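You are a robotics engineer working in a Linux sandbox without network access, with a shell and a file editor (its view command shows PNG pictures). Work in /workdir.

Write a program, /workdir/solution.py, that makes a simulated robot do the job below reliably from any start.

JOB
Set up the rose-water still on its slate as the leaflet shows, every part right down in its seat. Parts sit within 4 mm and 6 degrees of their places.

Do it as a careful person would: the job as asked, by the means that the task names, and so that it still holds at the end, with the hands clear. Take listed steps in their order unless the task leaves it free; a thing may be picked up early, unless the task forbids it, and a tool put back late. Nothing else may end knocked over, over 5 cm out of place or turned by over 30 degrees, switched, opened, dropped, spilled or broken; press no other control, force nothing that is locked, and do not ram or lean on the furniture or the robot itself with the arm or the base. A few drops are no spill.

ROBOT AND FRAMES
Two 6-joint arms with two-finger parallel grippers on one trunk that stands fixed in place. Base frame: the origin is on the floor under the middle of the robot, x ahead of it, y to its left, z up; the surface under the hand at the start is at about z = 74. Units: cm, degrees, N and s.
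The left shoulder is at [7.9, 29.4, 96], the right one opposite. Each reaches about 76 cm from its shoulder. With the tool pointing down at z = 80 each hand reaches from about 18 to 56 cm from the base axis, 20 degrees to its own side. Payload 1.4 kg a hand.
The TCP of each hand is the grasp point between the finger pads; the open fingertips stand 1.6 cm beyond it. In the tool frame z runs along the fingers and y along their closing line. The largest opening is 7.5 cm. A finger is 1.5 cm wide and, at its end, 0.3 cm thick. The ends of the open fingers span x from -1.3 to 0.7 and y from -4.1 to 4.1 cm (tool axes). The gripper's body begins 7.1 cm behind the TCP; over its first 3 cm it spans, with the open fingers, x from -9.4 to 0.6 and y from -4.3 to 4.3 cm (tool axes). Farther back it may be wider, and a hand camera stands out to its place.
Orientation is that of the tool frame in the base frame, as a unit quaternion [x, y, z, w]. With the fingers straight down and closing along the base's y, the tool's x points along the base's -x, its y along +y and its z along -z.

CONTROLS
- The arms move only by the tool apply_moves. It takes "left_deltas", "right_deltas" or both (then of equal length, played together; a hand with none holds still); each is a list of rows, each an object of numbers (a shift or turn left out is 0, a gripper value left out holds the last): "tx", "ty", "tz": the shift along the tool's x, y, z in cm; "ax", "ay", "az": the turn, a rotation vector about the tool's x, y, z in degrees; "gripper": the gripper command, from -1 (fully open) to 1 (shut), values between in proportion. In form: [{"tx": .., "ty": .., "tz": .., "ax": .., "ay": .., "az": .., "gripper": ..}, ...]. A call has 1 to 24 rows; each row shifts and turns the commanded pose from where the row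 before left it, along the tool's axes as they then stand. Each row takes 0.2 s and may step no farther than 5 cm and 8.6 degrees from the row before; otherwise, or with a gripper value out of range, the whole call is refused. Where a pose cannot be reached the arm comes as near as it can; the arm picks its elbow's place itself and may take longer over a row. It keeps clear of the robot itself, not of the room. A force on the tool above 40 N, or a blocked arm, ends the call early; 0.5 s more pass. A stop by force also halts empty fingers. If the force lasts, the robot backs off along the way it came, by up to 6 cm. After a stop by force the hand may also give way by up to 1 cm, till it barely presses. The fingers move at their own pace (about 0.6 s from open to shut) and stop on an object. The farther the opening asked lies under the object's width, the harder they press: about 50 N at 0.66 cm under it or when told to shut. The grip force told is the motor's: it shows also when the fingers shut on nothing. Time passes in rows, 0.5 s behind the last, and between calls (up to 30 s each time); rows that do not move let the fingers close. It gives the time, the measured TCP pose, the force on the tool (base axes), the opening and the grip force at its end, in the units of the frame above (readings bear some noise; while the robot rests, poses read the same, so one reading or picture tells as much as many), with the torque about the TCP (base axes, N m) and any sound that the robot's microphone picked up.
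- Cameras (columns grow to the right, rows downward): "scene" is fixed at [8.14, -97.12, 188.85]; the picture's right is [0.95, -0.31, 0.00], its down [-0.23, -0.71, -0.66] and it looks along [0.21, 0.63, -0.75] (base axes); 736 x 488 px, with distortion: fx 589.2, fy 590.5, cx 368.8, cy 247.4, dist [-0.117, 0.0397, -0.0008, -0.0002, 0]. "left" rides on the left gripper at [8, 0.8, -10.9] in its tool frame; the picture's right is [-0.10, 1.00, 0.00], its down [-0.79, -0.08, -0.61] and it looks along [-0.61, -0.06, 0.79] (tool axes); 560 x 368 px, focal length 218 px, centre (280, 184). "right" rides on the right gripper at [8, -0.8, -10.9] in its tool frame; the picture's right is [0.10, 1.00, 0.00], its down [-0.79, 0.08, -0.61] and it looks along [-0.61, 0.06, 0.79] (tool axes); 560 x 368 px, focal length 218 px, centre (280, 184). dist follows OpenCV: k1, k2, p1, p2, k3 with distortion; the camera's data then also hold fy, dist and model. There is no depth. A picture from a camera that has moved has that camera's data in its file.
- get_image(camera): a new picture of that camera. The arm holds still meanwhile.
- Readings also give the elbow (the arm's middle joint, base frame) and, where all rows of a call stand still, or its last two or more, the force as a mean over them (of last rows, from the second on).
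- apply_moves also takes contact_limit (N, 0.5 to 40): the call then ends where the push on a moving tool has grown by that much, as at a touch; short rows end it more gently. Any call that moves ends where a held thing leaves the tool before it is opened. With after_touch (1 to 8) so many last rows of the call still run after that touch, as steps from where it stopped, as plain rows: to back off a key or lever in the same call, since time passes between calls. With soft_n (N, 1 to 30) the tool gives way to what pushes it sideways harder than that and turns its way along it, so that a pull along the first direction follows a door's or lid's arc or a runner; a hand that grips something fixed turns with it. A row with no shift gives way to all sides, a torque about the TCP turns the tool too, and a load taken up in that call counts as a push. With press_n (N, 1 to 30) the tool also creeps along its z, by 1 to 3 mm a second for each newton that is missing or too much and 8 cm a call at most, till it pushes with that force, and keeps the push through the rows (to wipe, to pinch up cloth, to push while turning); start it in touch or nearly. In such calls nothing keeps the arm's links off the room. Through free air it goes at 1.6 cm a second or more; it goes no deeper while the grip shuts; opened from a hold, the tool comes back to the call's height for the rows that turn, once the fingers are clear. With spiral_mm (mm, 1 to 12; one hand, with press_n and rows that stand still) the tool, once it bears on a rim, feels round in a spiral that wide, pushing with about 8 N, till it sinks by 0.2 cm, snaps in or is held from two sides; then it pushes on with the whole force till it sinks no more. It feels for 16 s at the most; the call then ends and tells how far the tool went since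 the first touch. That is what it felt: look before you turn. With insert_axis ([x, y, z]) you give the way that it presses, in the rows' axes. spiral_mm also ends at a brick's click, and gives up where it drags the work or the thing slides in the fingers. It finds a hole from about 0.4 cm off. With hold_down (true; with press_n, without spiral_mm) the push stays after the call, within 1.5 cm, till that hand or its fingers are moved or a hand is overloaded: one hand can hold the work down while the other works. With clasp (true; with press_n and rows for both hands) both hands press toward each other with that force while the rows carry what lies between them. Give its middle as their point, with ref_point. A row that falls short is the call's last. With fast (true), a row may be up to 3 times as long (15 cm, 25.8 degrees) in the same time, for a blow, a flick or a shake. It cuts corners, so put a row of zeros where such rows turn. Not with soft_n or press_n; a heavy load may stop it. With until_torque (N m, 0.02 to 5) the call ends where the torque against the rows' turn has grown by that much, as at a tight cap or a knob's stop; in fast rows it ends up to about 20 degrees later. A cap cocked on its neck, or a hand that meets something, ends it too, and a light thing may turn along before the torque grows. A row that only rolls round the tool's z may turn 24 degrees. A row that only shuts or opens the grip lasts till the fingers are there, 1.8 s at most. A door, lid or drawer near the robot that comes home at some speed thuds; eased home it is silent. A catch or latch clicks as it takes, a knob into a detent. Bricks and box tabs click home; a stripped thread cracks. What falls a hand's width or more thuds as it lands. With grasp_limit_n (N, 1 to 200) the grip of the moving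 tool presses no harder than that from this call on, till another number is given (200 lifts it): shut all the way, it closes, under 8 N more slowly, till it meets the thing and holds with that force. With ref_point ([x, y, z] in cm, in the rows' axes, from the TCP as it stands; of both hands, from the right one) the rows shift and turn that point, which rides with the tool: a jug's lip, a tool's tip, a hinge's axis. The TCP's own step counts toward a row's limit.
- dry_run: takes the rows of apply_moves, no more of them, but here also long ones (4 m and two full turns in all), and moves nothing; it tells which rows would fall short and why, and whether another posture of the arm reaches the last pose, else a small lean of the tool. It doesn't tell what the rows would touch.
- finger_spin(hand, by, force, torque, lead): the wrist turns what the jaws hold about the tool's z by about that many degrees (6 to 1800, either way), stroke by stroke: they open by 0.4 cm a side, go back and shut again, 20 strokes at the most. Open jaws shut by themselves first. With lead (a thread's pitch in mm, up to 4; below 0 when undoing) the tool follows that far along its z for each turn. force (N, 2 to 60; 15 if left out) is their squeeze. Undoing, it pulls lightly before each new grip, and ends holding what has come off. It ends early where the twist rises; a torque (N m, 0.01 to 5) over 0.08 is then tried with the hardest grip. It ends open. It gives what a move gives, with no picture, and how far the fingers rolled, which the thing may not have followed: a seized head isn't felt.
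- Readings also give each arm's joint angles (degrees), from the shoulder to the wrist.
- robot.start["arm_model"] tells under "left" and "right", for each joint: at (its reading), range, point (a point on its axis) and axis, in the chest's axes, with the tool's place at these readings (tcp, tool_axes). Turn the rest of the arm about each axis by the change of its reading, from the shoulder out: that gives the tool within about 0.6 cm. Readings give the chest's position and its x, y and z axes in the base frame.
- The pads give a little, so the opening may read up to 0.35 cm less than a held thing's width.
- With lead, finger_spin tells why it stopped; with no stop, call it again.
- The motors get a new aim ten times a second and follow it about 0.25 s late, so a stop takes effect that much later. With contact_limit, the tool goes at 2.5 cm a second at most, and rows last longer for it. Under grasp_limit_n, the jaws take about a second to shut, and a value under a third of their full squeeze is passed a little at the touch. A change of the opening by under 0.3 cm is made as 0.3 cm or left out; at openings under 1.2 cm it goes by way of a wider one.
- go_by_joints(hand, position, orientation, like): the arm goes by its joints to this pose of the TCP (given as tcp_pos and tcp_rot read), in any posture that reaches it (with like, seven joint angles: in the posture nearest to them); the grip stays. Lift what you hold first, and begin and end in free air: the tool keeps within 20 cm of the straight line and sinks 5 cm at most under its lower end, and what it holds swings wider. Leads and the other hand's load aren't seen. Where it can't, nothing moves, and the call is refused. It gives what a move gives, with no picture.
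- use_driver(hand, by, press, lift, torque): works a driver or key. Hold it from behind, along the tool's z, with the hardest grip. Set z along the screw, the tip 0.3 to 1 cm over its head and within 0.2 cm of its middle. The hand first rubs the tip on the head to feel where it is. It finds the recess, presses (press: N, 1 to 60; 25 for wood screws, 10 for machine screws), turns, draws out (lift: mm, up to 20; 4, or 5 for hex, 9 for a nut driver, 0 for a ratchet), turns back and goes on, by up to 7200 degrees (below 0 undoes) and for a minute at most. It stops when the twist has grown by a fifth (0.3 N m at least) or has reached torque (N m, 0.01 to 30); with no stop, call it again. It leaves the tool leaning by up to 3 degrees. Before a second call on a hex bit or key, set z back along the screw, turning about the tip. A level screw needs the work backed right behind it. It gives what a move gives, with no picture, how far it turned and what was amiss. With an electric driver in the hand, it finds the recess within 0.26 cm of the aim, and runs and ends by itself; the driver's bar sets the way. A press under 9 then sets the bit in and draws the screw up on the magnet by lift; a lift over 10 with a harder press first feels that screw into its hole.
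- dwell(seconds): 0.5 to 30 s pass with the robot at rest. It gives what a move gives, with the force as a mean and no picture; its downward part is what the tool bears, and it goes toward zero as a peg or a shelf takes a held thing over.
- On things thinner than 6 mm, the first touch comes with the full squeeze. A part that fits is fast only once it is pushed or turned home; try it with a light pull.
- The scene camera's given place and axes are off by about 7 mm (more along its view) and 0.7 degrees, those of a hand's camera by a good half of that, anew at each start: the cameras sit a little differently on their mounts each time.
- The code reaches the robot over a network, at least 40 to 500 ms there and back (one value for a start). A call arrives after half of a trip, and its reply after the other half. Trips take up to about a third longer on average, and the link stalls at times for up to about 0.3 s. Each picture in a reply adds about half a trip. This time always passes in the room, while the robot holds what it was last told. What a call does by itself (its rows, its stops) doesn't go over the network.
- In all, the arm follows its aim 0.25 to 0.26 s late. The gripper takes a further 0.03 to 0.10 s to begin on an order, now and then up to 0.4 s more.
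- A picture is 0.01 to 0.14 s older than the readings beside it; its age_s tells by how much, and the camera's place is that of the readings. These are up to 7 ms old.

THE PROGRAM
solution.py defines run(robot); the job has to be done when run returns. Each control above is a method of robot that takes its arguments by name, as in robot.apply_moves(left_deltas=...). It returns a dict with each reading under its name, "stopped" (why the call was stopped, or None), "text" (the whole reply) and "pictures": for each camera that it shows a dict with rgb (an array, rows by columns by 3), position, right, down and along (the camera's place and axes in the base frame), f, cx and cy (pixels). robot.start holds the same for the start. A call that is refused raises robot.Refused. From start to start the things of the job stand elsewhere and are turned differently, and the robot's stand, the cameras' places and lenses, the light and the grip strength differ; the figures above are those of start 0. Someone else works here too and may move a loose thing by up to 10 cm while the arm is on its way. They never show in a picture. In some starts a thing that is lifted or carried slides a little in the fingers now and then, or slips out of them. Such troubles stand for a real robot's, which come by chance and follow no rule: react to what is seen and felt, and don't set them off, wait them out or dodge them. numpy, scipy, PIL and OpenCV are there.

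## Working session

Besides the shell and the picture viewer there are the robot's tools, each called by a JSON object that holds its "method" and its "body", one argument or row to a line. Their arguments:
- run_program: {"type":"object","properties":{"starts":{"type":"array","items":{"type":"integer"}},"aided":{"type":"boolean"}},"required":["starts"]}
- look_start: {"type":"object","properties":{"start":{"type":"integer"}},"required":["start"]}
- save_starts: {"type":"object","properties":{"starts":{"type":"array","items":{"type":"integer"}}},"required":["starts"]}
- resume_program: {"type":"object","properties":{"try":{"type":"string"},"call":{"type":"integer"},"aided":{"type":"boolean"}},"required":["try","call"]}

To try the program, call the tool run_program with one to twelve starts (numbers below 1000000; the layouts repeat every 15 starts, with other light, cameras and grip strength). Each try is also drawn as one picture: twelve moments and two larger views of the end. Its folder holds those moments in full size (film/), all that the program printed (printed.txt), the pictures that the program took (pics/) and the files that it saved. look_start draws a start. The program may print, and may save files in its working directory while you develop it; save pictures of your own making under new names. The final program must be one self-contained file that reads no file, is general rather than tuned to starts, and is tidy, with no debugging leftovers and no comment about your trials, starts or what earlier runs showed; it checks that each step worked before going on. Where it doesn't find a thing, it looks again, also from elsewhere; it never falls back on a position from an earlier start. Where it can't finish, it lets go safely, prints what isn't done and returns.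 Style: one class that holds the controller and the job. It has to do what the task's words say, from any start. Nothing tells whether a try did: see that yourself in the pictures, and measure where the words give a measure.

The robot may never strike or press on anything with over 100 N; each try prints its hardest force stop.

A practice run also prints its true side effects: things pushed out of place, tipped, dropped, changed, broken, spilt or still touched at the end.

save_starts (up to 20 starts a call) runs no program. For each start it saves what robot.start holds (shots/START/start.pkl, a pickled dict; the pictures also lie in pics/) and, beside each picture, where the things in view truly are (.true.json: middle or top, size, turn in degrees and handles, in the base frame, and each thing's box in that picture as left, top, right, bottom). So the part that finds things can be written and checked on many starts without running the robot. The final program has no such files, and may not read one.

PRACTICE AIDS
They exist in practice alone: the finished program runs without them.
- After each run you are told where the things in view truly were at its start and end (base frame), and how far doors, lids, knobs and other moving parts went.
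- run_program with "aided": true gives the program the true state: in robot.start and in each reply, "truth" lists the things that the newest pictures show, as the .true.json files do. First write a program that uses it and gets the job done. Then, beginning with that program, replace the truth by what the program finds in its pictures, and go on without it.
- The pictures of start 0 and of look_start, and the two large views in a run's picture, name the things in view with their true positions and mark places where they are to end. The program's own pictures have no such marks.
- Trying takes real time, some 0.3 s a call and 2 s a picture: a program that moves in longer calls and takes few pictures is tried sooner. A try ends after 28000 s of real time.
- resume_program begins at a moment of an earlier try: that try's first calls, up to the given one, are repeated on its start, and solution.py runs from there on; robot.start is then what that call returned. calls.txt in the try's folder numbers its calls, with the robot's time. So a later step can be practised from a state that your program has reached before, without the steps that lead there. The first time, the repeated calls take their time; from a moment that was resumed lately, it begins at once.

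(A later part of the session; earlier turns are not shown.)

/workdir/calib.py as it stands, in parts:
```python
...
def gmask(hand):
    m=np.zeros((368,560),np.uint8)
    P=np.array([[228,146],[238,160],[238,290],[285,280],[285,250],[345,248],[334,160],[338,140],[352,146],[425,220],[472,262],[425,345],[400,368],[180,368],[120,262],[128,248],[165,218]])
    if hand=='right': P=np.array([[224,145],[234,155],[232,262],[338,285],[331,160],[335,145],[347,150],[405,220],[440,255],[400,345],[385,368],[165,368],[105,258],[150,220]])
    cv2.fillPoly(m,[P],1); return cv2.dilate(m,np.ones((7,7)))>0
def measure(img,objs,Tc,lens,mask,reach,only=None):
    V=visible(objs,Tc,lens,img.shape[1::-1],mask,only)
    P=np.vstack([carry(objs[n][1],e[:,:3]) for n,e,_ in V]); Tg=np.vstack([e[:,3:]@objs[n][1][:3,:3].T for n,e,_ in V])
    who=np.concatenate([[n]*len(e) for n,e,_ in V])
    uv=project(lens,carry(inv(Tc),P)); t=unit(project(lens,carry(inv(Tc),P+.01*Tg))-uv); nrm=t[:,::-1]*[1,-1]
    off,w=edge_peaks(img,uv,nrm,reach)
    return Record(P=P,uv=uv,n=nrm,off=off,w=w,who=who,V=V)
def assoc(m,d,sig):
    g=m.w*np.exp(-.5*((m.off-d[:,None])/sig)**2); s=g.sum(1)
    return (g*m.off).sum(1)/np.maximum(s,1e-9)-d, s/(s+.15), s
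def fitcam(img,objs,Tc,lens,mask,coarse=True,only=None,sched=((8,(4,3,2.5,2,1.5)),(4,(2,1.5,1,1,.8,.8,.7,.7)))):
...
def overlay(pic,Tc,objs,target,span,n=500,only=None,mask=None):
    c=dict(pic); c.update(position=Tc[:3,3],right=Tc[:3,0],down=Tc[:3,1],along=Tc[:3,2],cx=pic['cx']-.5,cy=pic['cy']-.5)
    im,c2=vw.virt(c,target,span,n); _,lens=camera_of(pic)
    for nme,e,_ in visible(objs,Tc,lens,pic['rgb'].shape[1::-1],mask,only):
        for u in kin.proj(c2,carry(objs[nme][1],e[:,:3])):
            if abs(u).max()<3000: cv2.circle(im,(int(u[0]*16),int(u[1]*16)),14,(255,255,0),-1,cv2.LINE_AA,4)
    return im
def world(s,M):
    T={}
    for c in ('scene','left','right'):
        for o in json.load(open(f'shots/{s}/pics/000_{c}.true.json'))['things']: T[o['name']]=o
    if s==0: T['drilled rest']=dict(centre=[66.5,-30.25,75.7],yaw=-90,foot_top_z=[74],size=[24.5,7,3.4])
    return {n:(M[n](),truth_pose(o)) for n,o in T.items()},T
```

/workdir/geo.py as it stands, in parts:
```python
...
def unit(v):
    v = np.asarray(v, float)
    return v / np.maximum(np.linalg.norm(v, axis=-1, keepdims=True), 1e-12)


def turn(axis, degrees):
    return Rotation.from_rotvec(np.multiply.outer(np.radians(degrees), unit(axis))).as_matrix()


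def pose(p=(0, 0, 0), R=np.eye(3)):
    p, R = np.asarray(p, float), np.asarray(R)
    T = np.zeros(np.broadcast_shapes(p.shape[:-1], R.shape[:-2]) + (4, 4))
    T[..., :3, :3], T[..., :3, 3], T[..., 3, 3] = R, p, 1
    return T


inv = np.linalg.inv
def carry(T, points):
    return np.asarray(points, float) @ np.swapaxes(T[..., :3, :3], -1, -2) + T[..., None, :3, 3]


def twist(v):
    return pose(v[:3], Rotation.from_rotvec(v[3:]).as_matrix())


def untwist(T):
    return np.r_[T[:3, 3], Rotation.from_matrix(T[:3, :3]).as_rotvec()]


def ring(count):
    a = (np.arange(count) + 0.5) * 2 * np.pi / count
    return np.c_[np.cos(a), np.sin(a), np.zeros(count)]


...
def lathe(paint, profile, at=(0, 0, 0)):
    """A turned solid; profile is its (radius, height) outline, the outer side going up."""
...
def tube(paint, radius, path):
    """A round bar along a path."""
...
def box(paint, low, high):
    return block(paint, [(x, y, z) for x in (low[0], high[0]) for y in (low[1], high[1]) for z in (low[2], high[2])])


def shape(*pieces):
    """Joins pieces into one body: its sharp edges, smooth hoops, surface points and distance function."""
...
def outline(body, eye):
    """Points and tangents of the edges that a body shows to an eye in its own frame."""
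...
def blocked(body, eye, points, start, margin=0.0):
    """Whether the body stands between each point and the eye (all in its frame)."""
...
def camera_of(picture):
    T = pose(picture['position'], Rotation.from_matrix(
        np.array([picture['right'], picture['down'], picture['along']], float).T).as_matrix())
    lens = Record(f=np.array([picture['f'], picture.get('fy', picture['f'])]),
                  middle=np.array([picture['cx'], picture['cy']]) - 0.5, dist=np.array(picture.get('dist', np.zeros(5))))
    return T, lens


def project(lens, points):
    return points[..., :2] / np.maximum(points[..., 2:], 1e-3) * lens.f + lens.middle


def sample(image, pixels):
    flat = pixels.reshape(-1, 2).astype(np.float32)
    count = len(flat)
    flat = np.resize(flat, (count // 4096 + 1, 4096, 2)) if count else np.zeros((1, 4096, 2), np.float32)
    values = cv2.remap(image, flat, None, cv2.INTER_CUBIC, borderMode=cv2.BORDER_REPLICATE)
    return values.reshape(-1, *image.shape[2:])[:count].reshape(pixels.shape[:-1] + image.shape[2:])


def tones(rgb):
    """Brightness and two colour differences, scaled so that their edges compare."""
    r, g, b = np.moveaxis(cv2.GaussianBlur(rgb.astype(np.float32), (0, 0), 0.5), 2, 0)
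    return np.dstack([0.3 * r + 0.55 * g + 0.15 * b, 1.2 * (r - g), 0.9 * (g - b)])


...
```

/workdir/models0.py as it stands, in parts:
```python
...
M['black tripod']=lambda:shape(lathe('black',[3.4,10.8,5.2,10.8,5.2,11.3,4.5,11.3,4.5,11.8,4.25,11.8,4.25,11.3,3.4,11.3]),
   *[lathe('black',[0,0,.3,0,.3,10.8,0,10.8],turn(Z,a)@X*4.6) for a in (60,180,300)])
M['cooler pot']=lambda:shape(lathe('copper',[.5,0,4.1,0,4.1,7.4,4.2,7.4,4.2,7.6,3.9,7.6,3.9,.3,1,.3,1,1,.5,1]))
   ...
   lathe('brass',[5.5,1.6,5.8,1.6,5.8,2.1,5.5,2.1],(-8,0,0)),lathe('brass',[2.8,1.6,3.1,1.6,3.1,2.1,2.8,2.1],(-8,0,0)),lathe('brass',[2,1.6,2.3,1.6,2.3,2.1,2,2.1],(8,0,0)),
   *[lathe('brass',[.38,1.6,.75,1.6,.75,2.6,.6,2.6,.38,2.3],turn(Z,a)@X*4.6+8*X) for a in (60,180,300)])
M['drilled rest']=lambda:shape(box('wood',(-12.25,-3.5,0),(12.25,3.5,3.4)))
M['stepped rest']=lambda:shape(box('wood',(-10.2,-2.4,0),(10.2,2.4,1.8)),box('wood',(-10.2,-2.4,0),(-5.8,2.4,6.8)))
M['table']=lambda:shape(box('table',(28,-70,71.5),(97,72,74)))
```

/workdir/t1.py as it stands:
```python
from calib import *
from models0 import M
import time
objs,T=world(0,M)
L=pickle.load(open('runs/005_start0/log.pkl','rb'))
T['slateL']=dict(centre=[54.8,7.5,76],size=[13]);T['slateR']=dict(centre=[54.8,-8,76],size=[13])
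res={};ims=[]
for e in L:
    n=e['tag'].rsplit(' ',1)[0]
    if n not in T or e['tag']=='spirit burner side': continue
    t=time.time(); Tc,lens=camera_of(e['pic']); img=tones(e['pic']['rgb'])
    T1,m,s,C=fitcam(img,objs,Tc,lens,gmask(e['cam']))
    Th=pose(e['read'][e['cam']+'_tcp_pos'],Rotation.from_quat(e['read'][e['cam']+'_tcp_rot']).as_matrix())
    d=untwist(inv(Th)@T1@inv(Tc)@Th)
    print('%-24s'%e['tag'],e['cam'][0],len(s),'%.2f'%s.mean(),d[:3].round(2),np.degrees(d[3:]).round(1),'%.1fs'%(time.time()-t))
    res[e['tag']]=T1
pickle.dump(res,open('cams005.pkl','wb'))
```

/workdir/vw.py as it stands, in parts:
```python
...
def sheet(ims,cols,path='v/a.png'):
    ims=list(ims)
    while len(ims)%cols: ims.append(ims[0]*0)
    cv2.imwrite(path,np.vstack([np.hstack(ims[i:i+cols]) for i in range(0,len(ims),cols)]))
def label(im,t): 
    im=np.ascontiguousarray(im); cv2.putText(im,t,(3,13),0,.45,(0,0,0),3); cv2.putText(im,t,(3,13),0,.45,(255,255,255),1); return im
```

```bash
cd /workdir; cat > t2.py <<'EOF'
from calib import *
import sys,importlib
M=importlib.import_module(sys.argv[1]).M
objs,T=world(0,M)
L={e['tag']:e for e in pickle.load(open('runs/005_start0/log.pkl','rb'))}
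res=pickle.load(open('cams005.pkl','rb'))
T['slateL']=dict(centre=[54.8,7.5,76],size=[15]);T['slateR']=dict(centre=[54.8,-8,76],size=[14])
ims=[]
for tag in sys.argv[2].split(','):
    e=L[tag]; n=tag.rsplit(' ',1)[0]
    ims.append(vw.label(overlay(e['pic'],res[tag],objs,T[n]['centre'],max(T[n]['size'])*1.15+1.5,500),tag))
vw.sheet(ims,3)
EOF
python3 t2.py models0 "slateL side,slateR mid,slateR side,vapour pipe side,cooling coil side,cooling coil mid"
```

```text
(no output)
```

View /workdir/v/a.png

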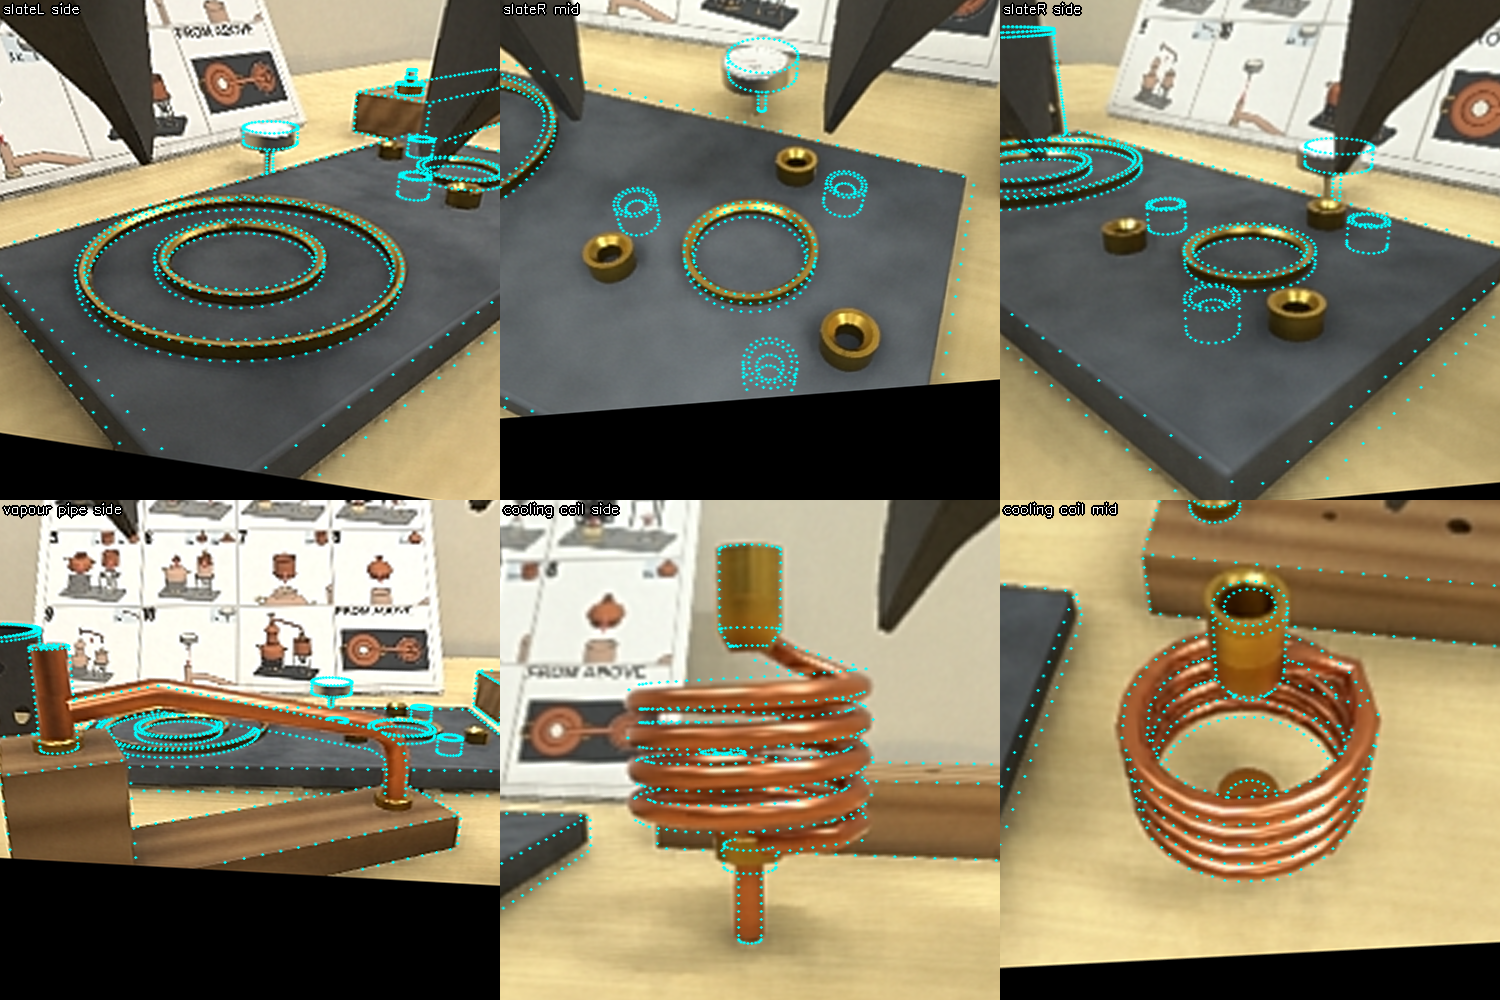

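```bash
cd /workdir; sed -i 's/\*4.6+8\*X) for a in (60,180,300)/*4.6+8*X) for a in (90,210,330)/; s/for a in (60,180,300)\])/for a in (90,210,330)])/; s/(10.2,2.4,1.8)/(10.2,2.4,2.0)/' models0.py; python3 t1.py > /dev/null; cat > t3.py <<'EOF'
from calib import *
import sys,importlib
M=importlib.import_module(sys.argv[1]).M
objs,T=world(0,M)
L={e['tag']:e for e in pickle.load(open('runs/005_start0/log.pkl','rb'))}
res=pickle.load(open('cams005.pkl','rb'))
ims=[]
for tag in sys.argv[2].split(','):
    e=L[tag]; n=tag.rsplit(' ',1)[0]; Tc=res[tag]; _,lens=camera_of(e['pic'])
    Tc=fitcam(tones(e['pic']['rgb']),objs,Tc,lens,gmask(e['cam']),False)[0]
    To=objs[n][1]; c=To[:3,3]; r=unit(np.cross(c-Tc[:3,3],Z))
    if n=='vapour pipe': r=To[:3,0]
    S=max(T[n]['size'][1:]if n!='vapour pipe' else [18])+1.6; N=740; k=N/S
    u,v=np.meshgrid((np.arange(N)-N/2)/k,S-.8-np.arange(N)/k)
    im=np.ascontiguousarray(sample(e['pic']['rgb'],project(lens,carry(inv(Tc),(c+u[...,None]*r+v[...,None]*Z).reshape(-1,3)))).reshape(N,N,3)[...,::-1])
    g=im.copy()
    for i in range(-10,14):
        x=int(N/2+i*k); y=int((S-.8-i)*k)
        cv2.line(g,(x,0),(x,N),(255,255,0),1); cv2.line(g,(0,y),(N,y),(255,255,0),1)
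        cv2.putText(im,str(i),(x+2,N-4),0,.5,(0,0,0),2); cv2.putText(im,str(i),(2,y-2),0,.5,(0,0,0),2)
    ims.append(vw.label(cv2.addWeighted(im,.6,g,.4,0),tag))
vw.sheet(ims,2)
EOF
python3 t3.py models0 "copper helmet side,copper boiler side,vapour pipe side,cooling coil side"
```

```text
(no output)
```

View /workdir/v/a.png

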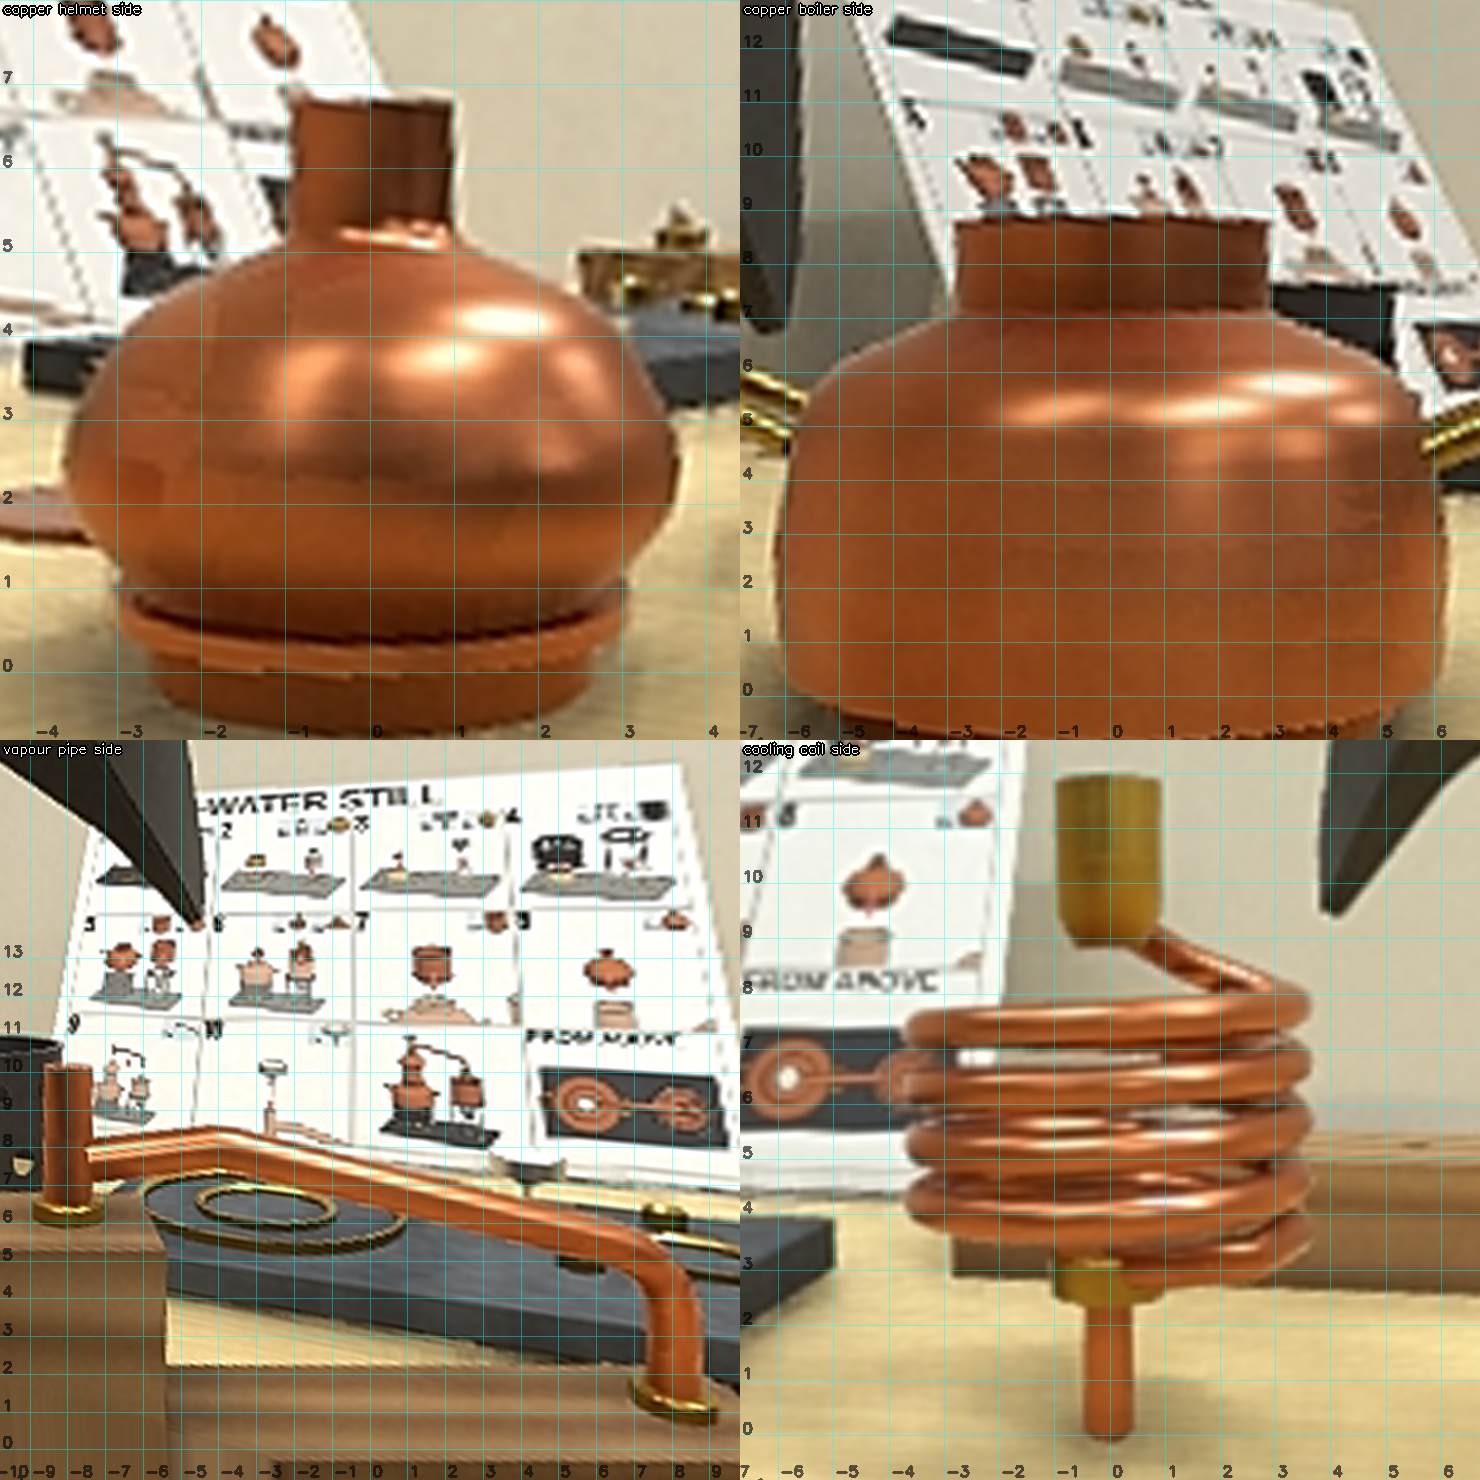

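```bash
cd /workdir; cat > models1.py <<'EOF'
from geo import *
import os,pickle
def helix(R,z0,z1,a0,turns,n=14):
    k=int(round(abs(turns)*n))+1; a=np.radians(a0)+np.linspace(0,2*np.pi*turns,k)
    return np.c_[R*np.cos(a),R*np.sin(a),np.linspace(z0,z1,k)]
F={};V={}
def model(name,**init):
    def deco(f): F[name]=f; V[name]=dict(init); return f
    return deco
@model('spirit burner',zs=2.0,rs=2.5,zs2=2.2,rn=1.0,zn=2.6,ri=.75,rb=.62,zc=3.0,r0=2.6)
def _(p): return shape(lathe('brass',[0,0,p.r0,0,2.7,.1,2.7,p.zs,p.rs,p.zs2,p.rn,p.zn,p.rn,3.2,p.ri,3.2,p.rb,p.zc,p.rb,2,0,2]))
@model('wick holder',zc=1.8,rn=.4,zn=2.3,rw=.33)
def _(p): return shape(lathe('brass',[0,0,.5,0,.5,1,1.1,1,1.1,p.zc,p.rn,p.zc,p.rn,p.zn,0,p.zn]),lathe('white',[0,p.zn,p.rw,p.zn,p.rw,2.9,0,2.9]))
@model('black stove ring',ri=5.15,ro=5.4,zb=7.7)
def _(p): return shape(lathe('black',[p.ri,0,p.ro,0,p.ro,p.zb,5.5,p.zb,5.5,8,p.ri,8]))
@model('copper boiler',rf=5.,zf=.6,r1=5.7,r2=6.0,r3=6.05,r4=5.85,r5=5.35,z5=5.6,z6=6.4,rn=3.,zn=7.1,ri=2.7,zl=7.,hy=1.3,hz=6.,hz0=4.7,hr=.25)
def _(p): return shape(lathe('copper',[0,0,p.rf,0,p.rf,p.zf,p.r1,p.zf+.05,p.r2,1.3,p.r3,2.8,p.r4,4.5,p.r5,p.z5,4.4,p.z6,p.rn,p.zn,p.rn,8.8,p.ri,8.8,p.ri,p.zl,0,p.zl]),
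   *[tube('brass',p.hr,[s*5.6,-p.hy,p.hz0,s*8.05,-p.hy,p.hz,s*8.05,p.hy,p.hz,s*5.6,p.hy,p.hz0]) for s in (1,-1)])
@model('petal sieve',t=.2,rs=.35,zk=1.6,rk=.62,rt=.52)
def _(p): return shape(lathe('copper',[0,0,2.6,0,2.6,p.t,0,p.t]),lathe('brass',[0,p.t,p.rs,p.t,p.rs,p.zk,p.rk,p.zk,p.rk,2.7,p.rt,2.8,0,2.8]))
@model('petal column',rs=2.55,zf=.8,zg=1.0,ro=2.85,zb=5.6,rb=2.97,ri=2.65)
def _(p): return shape(lathe('copper',[2.3,0,p.rs,0,p.rs,p.zf,3.05,p.zf,3.05,p.zg,p.ro,p.zg,p.ro,p.zb,p.rb,p.zb,p.rb,5.8,p.ri,5.8,p.ri,1,2.3,1]))
@model('copper helmet',rs=2.55,zf=.8,zg=1.0,rf=3.0,r0=2.8,r1=3.4,r2=3.6,r3=3.4,r4=2.85,z5=4.7,zn=5.2,rn=.95,ri=.75,rb=.6)
def _(p): return shape(lathe('copper',[0,0,p.rs,0,p.rs,p.zf,p.rf,p.zf,p.rf,p.zg,p.r0,p.zg,p.r1,1.8,p.r2,2.6,p.r3,3.3,p.r4,4.1,2,p.z5,p.rn,p.zn,p.rn,6.8,p.ri,6.8,p.rb,6.6,p.rb,5.4,0,5.4]))
@model('receiving bottle',zs=4.4,zn=5.5,rn=.9,ri=.62,ro=1.9)
def _(p): return shape(lathe('glass',[0,0,p.ro,0,p.ro,p.zs,p.rn,p.zn,p.rn,6.6,p.ri,6.6,p.ri,4.5,0,4.5]))
@model('steel drip cone',rs=.38,zc=1.7,rc=.85,zd=2.,zb=3.1,ri=1.88,rh=.25,zh=2.)
def _(p): return shape(lathe('steel',[0,0,p.rs,0,p.rs,p.zc,p.rc,p.zc,p.rc,p.zd,2,p.zb,2,3.8,p.ri,3.8,p.ri,p.zb+.1,p.rh,p.zh,0,p.zh]))
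@model('black tripod',ri=3.4,z0=10.8,z1=11.3,lo=4.5,li=4.25,rl=.3,R=4.6)
def _(p): return shape(lathe('black',[p.ri,p.z0,5.2,p.z0,5.2,p.z1,p.lo,p.z1,p.lo,11.8,p.li,11.8,p.li,p.z1,p.ri,p.z1]),
   *[lathe('black',[0,0,p.rl,0,p.rl,p.z0,0,p.z0],turn(Z,a)@X*p.R) for a in (90,210,330)])
@model('cooler pot',ro=4.1,zb=7.4,ri=3.9,zf=.3,rb=1.,zc=1.,rh=.6,rg=.45)
def _(p): return shape(lathe('copper',[p.rg,0,p.ro,0,p.ro,p.zb,4.2,p.zb,4.2,7.6,p.ri,7.6,p.ri,p.zf,p.rb,p.zf,p.rb,p.zc,p.rh,p.zc,p.rg,p.zc-.2]))
@model('cooling coil',rs=.4,zc=2.5,rc=.9,zd=3.1,ri=.72,rb=.6,ro=.92,r0=.6,zi=8.9,zj=9.4,R=3.35,h0=3.5,h1=7.9,a0=0.,t=.35,e0=2.9,e1=9.2)
def _(p): return shape(lathe('copper',[0,0,p.rs,0,p.rs,p.zc,0,p.zc]),lathe('brass',[0,p.zc,p.rc,p.zc,p.rc,p.zd,0,p.zd]),lathe('brass',[0,p.zi,p.r0,p.zi,p.ro,p.zj,p.ro,11.8,p.ri,11.8,p.rb,11.6,p.rb,10,0,10]),
   tube('copper',p.t,np.vstack([[0,0,p.e0],helix(p.R,p.h0,p.h1,p.a0*30,4),[0,0,p.e1]])))
@model('dial thermometer',rs=.2,zd=2.1,rt=1.65)
def _(p): return shape(lathe('steel',[0,0,p.rs,0,p.rs,p.zd,1.75,p.zd,1.75,3.0,p.rt,3.1,0,3.1]))
@model('vapour pipe',rt=.65,ri=.35,zc=6.2,zd=6.5,t=.55,z0=7.6,x1=-4.,z1=8.,x2=6.5,z2=5.3,x3=7.6,z3=4.6,z4=3.5,ze=1.2,zf=1.5)
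def _(p): return shape(lathe('copper',[0,5,.5,5,.5,p.zc,p.rt,p.zc,p.rt,10.1,p.ri,10.1,p.ri,8,0,8],(-8,0,0)),lathe('brass',[0,p.zc,.95,p.zc,.95,p.zd,0,p.zd],(-8,0,0)),
   tube('copper',p.t,[-8,0,p.z0,p.x1,0,p.z1,p.x2,0,p.z2,p.x3,0,p.z3,8,0,p.z4,8,0,p.zf+.2]),lathe('brass',[0,p.ze,.95,p.ze,.95,p.zf,0,p.zf],(8,0,0)),lathe('copper',[0,0,.5,0,.5,p.ze,0,p.ze],(8,0,0)))
@model('slate base',t=1.6,xl=-8.,xr=8.,h=2.1,ai=5.5,ao=5.8,bi=2.8,bo=3.1,ci=2.,co=2.3,R=4.6,so=.75,si=.6,sb=.38,sz=2.3,L=15.,W=7.5)
def _(p): return shape(box('slate',(-p.L,-p.W,0),(p.L,p.W,p.t)),
   *[lathe('brass',[i,p.t,o,p.t,o,p.h,i,p.h],(x,0,0)) for i,o,x in ((p.ai,p.ao,p.xl),(p.bi,p.bo,p.xl),(p.ci,p.co,p.xr))],
   *[lathe('brass',[p.sb,p.t,p.so,p.t,p.so,2.6,p.si,2.6,p.sb,p.sz],turn(Z,a)@X*p.R+p.xr*X) for a in (90,210,330)])
@model('drilled rest')
def _(p): return shape(box('wood',(-12.25,-3.5,0),(12.25,3.5,3.4)))
@model('stepped rest',h=1.8,x=-5.8)
def _(p): return shape(box('wood',(-10.2,-2.4,0),(10.2,2.4,p.h)),box('wood',(-10.2,-2.4,0),(p.x,2.4,6.8)))
if os.path.exists('/workdir/params.pkl'):
    for n,d in pickle.load(open('/workdir/params.pkl','rb')).items():
        for k in d:
            if k in V[n]: V[n][k]=d[k]
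def make(n,**o): return F[n](Record(**{**V[n],**o}))
M={n:(lambda n=n:make(n)) for n in F}
EOF
cat > ba.py <<'EOF'
from calib import *
import models1 as m1, sys
from scipy.spatial import cKDTree
L=[e for e in pickle.load(open('runs/005_start0/log.pkl','rb'))]
cams=pickle.load(open('cams005.pkl','rb')); L=[e for e in L if e['tag'] in cams]
objs,T=world(0,m1.M); P0={n:o[1] for n,o in objs.items()}
import os
if os.path.exists('poses005.pkl'): objs={n:(objs[n][0],t) for n,t in pickle.load(open('poses005.pkl','rb')).items()}
names=list(objs); col={}; k=0
for n in names:
    col[n]=k; k+=3+len(m1.V[n])
NC=k; V0={n:dict(m1.V[n]) for n in names}
for it,sig in enumerate(eval(sys.argv[1])):
    pert={n:[m1.make(n,**{a:v+1e-4}) for a,v in m1.V[n].items()] for n in names}
    H=np.zeros((NC+6*len(L),)*2); b=np.zeros(len(H)); tot=[]
    for i,e in enumerate(L):
        _,lens=camera_of(e['pic']); img=tones(e['pic']['rgb']); Tc=cams[e['tag']]
        m=measure(img,objs,Tc,lens,gmask(e['cam']),5); Pc=carry(inv(Tc),m.P)
        r,w,s=assoc(m,np.zeros(len(Pc)),sig); tot.append(s.mean())
        g=np.c_[m.n*lens.f,-(m.n*lens.f*Pc[:,:2]).sum(1)/Pc[:,2]]/Pc[:,2:]; gw=g@Tc[:3,:3].T
        J=np.zeros((len(Pc),len(H))); J[:,NC+6*i:NC+6*i+6]=-np.c_[g,np.cross(Pc,g)]
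        for n,ed,idx in m.V:
            k=np.flatnonzero(m.who==n); To=objs[n][1]; c=col[n]
            J[k,c:c+2]=gw[k,:2]; J[k,c+2]=np.cross(m.P[k]-To[:3,3],gw[k])[:,2]
            if n in('drilled rest','stepped rest'): w[k]*=.3
            if np.linalg.norm(To[:3,3]-Tc[:3,3])>40: continue
            for j,bd in enumerate(pert[n]):
                e2=outline(bd,(inv(To)@Tc)[:3,3])[:,:3]; d,q=cKDTree(e2).query(ed[:,:3])
                J[k,c+3+j]=((e2[q]-ed[:,:3])@To[:3,:3].T*gw[k]).sum(1)/1e-4*(d<5e-4)
        H+=J.T@(J*w[:,None]); b+=J.T@(w*r)
    for n in names:
        c=col[n]; d=untwist(objs[n][1]@inv(P0[n])); dp=np.r_[(objs[n][1]-P0[n])[:2,3],d[5]]
        W=1/np.array([.015,.015,.003]+[.08]*len(m1.V[n]))**2; x=np.r_[dp,[m1.V[n][a]-V0[n][a] for a in V0[n]]]
        ii=np.arange(c,c+len(W)); H[ii,ii]+=W; b[ii]-=W*x
    ii=np.arange(NC,len(H)); H[ii,ii]+=np.tile([10,10,10,1e4,1e4,1e4],len(L))
    x=np.linalg.solve(H,b)*1.3
    for i,e in enumerate(L): cams[e['tag']]=cams[e['tag']]@twist(x[NC+6*i:NC+6*i+6])
    for n in names:
        c=col[n]; To=objs[n][1]
        for j,a in enumerate(m1.V[n]): m1.V[n][a]+=x[c+3+j]
        objs[n]=(m1.make(n),pose(To[:3,3]+[*x[c:c+2],0],turn(Z,np.degrees(x[c+2]))@To[:3,:3]))
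    print(it,sig,np.mean(tot),flush=True)
for n in names: print(n,(objs[n][1]-P0[n])[:2,3],' '.join(f'{a}={v:.2f}' for a,v in m1.V[n].items()))
pickle.dump(cams,open('cams005.pkl','wb')); pickle.dump(m1.V,open('params.pkl','wb')); pickle.dump({n:o[1] for n,o in objs.items()},open('poses005.pkl','wb'))
EOF
sed -i 's/from models0 import M/from models1 import M/' t1.py; python3 t1.py >/dev/null; time python3 ba.py "[2.5,2,2,1.5,1.5,1.2,1,1,.8,.8]"
```

```text
0 2.5 0.9049390361427224
1 2 0.856583049131345
2 2 0.855346636850461
3 1.5 0.7228798455625952
4 1.5 0.7268800235981087
5 1.2 0.6315521979610715
6 1 0.5641863069229501
7 1 0.5649511152822833
8 0.8 0.49335186934717035
9 0.8 0.4931054173726726
spirit burner [0.024 0.014] zs=2.20 rs=2.58 zs2=2.34 rn=0.87 zn=2.31 ri=0.88 rb=0.77 zc=3.04 r0=2.68
wick holder [-0.025  0.009] zc=1.87 rn=0.38 zn=2.28 rw=0.33
black stove ring [-0.019  0.016] ri=5.22 ro=5.50 zb=8.00
copper boiler [-0.039 -0.018] rf=4.84 zf=0.88 r1=5.92 r2=5.96 r3=6.06 r4=5.83 r5=5.59 z5=5.63 z6=6.52 rn=2.74 zn=7.12 ri=2.69 zl=6.64 hy=1.45 hz=5.80 hz0=4.78 hr=0.14
petal sieve [0.012 0.054] t=0.25 rs=0.34 zk=1.52 rk=0.60 rt=0.54
petal column [ 0.023 -0.023] rs=2.65 zf=0.91 zg=0.89 ro=2.85 zb=5.80 rb=2.80 ri=2.85
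copper helmet [-0.012  0.026] rs=2.62 zf=1.03 zg=1.03 rf=3.00 r0=2.89 r1=3.38 r2=3.63 r3=3.39 r4=2.88 z5=4.68 zn=5.19 rn=0.97 ri=0.77 rb=0.67
receiving bottle [ 0.014 -0.004] zs=4.22 zn=5.44 rn=0.90 ri=0.76 ro=1.86
steel drip cone [-0.018 -0.004] rs=0.44 zc=1.79 rc=0.93 zd=1.97 zb=2.97 ri=1.90 rh=0.25 zh=1.91
black tripod [ 0.001 -0.129] ri=3.40 z0=10.81 z1=11.24 lo=4.58 li=4.38 rl=0.32 R=4.70
cooler pot [0.021 0.018] ro=4.15 zb=7.58 ri=4.15 zf=0.01 rb=1.12 zc=0.97 rh=0.65 rg=0.51
cooling coil [0.023 0.009] rs=0.43 zc=2.58 rc=1.02 zd=3.34 ri=0.80 rb=0.67 ro=0.95 r0=0.60 zi=8.90 zj=8.92 R=3.34 h0=3.75 h1=7.76 a0=0.10 t=0.34 e0=2.94 e1=9.20
vapour pipe [-0.017  0.022] rt=0.64 ri=0.43 zc=6.17 zd=6.62 t=0.58 z0=7.58 x1=-3.99 z1=8.02 x2=6.60 z2=5.40 x3=7.62 z3=4.71 z4=3.54 ze=1.56 zf=1.60
dial thermometer [0.021 0.011] rs=0.18 zd=2.06 rt=1.60
stepped rest [-0.018  0.02 ] h=1.72 x=-5.87
slate base [ 0.014 -0.016] t=1.72 xl=-7.51 xr=8.46 h=1.99 ai=5.62 ao=5.65 bi=2.80 bo=3.04 ci=2.07 co=2.11 R=4.70 so=0.76 si=0.76 sb=0.42 sz=2.33 L=14.95 W=7.44
drilled rest [-0.005 -0.006] 
real	1m19.415s
user	1m59.851s
sys	0m0.450s
```

```bash
cd /workdir; rm params.pkl poses005.pkl; python3 - <<'EOF'
s=open('models1.py').read()
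s=s.replace("t=1.6,xl=-8.,xr=8.,h=2.1,ai=5.5,ao=5.8,bi=2.8,bo=3.1,ci=2.,co=2.3,R=4.6,so=.75","t=1.6,xl=-7.5,xr=8.5,h=2.1,ai=5.55,ao=5.85,bi=2.8,bo=3.1,ci=2.,co=2.3,R=4.7,so=.8").replace("rl=.3,R=4.6","rl=.32,R=4.7").replace("h=1.8,x=-5.8","h=1.8,x=-5.8")
s=s.replace("def model(name,**init):","import geo\n_l=geo.lathe\nPROF=[]\ndef lathe(paint,prof,at=(0,0,0)):\n    PROF.append((np.reshape(prof,(-1,2)),np.array(at,float))); return _l(paint,prof,at)\ndef model(name,**init):")
open('models1.py','w').write(s)
EOF
sed -i 's/\[.08\]\*len/[.0001]*len/' ba.py; python3 t1.py >/dev/null; python3 ba.py "[2,1.5,1.2,1,1,.8]" | cut -c1-50 | tail -17 | tr '\n' ';'; rm params.pkl
cat > t4.py <<'EOF'
from calib import *
import sys,models1 as m1
def rzmap(views,To,at,R,z0,z1,k,body,prof):
    rs=np.arange(0,R,.025); zs=np.arange(z1,z0,-.025); acc=np.zeros((len(zs),len(rs))); cnt=acc.copy()
    for img,Tc,lens,mask,others in views:
        A=inv(Tc)@To; eye=inv(A)[:3,3]
        for c in ring(40):
            P=(at+rs[None,:,None]*c+zs[:,None,None]*Z)
            Pc=carry(A,P.reshape(-1,3)); uv=project(lens,Pc); t=unit(project(lens,Pc+.01*A[:3,:3]@np.cross(Z,c))-uv); n=t[:,::-1]*[1,-1]
            g=np.linalg.norm(sample(img,uv+.5*n)-sample(img,uv-.5*n),axis=1); g=g/(g+15)
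            ok=(uv>2).all(1)&(uv<[557,365]).all(1); ok[ok]&=~mask[uv[ok,1].astype(int),uv[ok,0].astype(int)]
            Q=P[::6,::6]; v=~blocked(body,eye,Q.reshape(-1,3),.5).reshape(Q.shape[:2])
            v=cv2.resize(v.astype(np.float32),acc.shape[::-1])*ok.reshape(acc.shape)
            acc+=g.reshape(acc.shape)*v; cnt+=v
    m=acc/(cnt+6); m=m-.7*cv2.GaussianBlur(m,(0,0),10); m=np.clip((m-np.percentile(m,5))/(m.max()-np.percentile(m,5)),0,1)
    im=cv2.applyColorMap((cv2.resize(m,None,fx=k*.025,fy=k*.025)*255).astype(np.uint8),cv2.COLORMAP_INFERNO)
    for pr,a in prof:
        if np.allclose(a,at): cv2.polylines(im,[np.int32(np.c_[pr[:,0]*k+k*.0125,(z1-pr[:,1])*k+k*.0125])],True,(255,255,0),1)
    for r in np.arange(0,R,.5): cv2.putText(im,'|%g'%r,(int(r*k),len(im)-3),0,.35,(255,255,255))
    for z in np.arange(np.ceil(z0),z1,.5): cv2.putText(im,'_%g'%z,(0,int((z1-z)*k)),0,.35,(255,255,255))
    return im
def pack(ims,W=1600):
    rows=[];cur=[]
    for im in ims:
        if sum(i.shape[1]+6 for i in cur)+im.shape[1]>W: rows.append(cur);cur=[]
        cur.append(im)
    rows.append(cur); out=[]
    for r in rows:
        h=max(i.shape[0] for i in r); o=np.full((h+6,W,3),60,np.uint8); x=0
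        for i in r: o[:i.shape[0],x:x+i.shape[1]]=i; x+=i.shape[1]+6
        out.append(o)
    cv2.imwrite('v/a.png',np.vstack(out))
if __name__=='__main__':
    L={e['tag']:e for e in pickle.load(open('runs/005_start0/log.pkl','rb'))}
    cams=pickle.load(open('cams005.pkl','rb')); poses=pickle.load(open('poses005.pkl','rb')); ims=[]
    for n,at,R,z0,z1,k in eval(sys.argv[1]):
        m1.PROF.clear(); body=m1.make(n); To=poses[n]; at=np.array(at,float); c=carry(To,[at+Z*(z0+z1)/2])[0]
        vs=[]
        for tag,Tc in cams.items():
            _,lens=camera_of(L[tag]['pic']); pc=carry(inv(Tc),[c])[0]; uv=project(lens,pc)
            if pc[2]>3 and (uv>10).all() and (uv<[550,260]).all() and (tag.startswith(n[:5] if n=='slate base' else n) or np.linalg.norm(pc)<21): vs.append((tones(L[tag]['pic']['rgb']),Tc,lens,gmask(L[tag]['cam']),None))
        ims.append(vw.label(rzmap(vs,To,at,R,z0,z1,k,body,list(m1.PROF)),f'{n} {len(vs)}'))
    pack(ims)
EOF
python3 t4.py "[('slate base',(-7.5,0,0),6.4,.9,2.8,110),('slate base',(8.5,0,0),2.9,.9,2.8,110),('slate base',(8.5+4.07,-2.35,0),1.4,1.1,3.1,110),('slate base',(8.5-4.07,-2.35,0),1.4,1.1,3.1,110),('spirit burner',(0,0,0),3.2,-.4,3.7,100),('wick holder',(0,0,0),1.6,.5,3.3,100),('petal sieve',(0,0,0),3,-.4,3.3,100),('steel drip cone',(0,0,0),2.5,-.4,4.3,100),('dial thermometer',(0,0,0),2.2,-.4,3.6,100),('black tripod',(0,0,0),5.7,10.2,12.3,100),('black stove ring',(0,0,0),6,7,8.6,100),('copper boiler',(0,0,0),3.7,6,9.3,100),('black stove ring',(0,0,0),6,-.5,.8,100),('copper boiler',(0,0,0),6.5,-.5,1.8,80)]"
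```

```text
spirit burner [ 0.029 -0.012] zs=2.00 rs=2.50 zs2=;wick holder [0.002 0.013] zc=1.80 rn=0.40 zn=2.30 ;black stove ring [-0.074 -0.013] ri=5.15 ro=5.40 z;copper boiler [-0.018 -0.029] rf=5.00 zf=0.60 r1=5;petal sieve [0.011 0.067] t=0.20 rs=0.35 zk=1.60 r;petal column [ 0.044 -0.026] rs=2.55 zf=0.80 zg=1.;copper helmet [-0.03   0.004] rs=2.55 zf=0.80 zg=1;receiving bottle [0.023 0.017] zs=4.40 zn=5.50 rn=;steel drip cone [-0.036 -0.004] rs=0.38 zc=1.70 rc;black tripod [-0.012 -0.08 ] ri=3.40 z0=10.80 z1=1;cooler pot [ 0.001 -0.009] ro=4.10 zb=7.40 ri=3.90;cooling coil [ 0.02 -0.  ] rs=0.40 zc=2.50 rc=0.90;vapour pipe [0.002 0.023] rt=0.65 ri=0.35 zc=6.20 ;dial thermometer [0.    0.011] rs=0.20 zd=2.10 rt=;stepped rest [-0.019  0.026] h=1.80 x=-5.80;slate base [0.054 0.006] t=1.60 xl=-7.50 xr=8.50 h;drilled rest [0.002 0.007] ;
```

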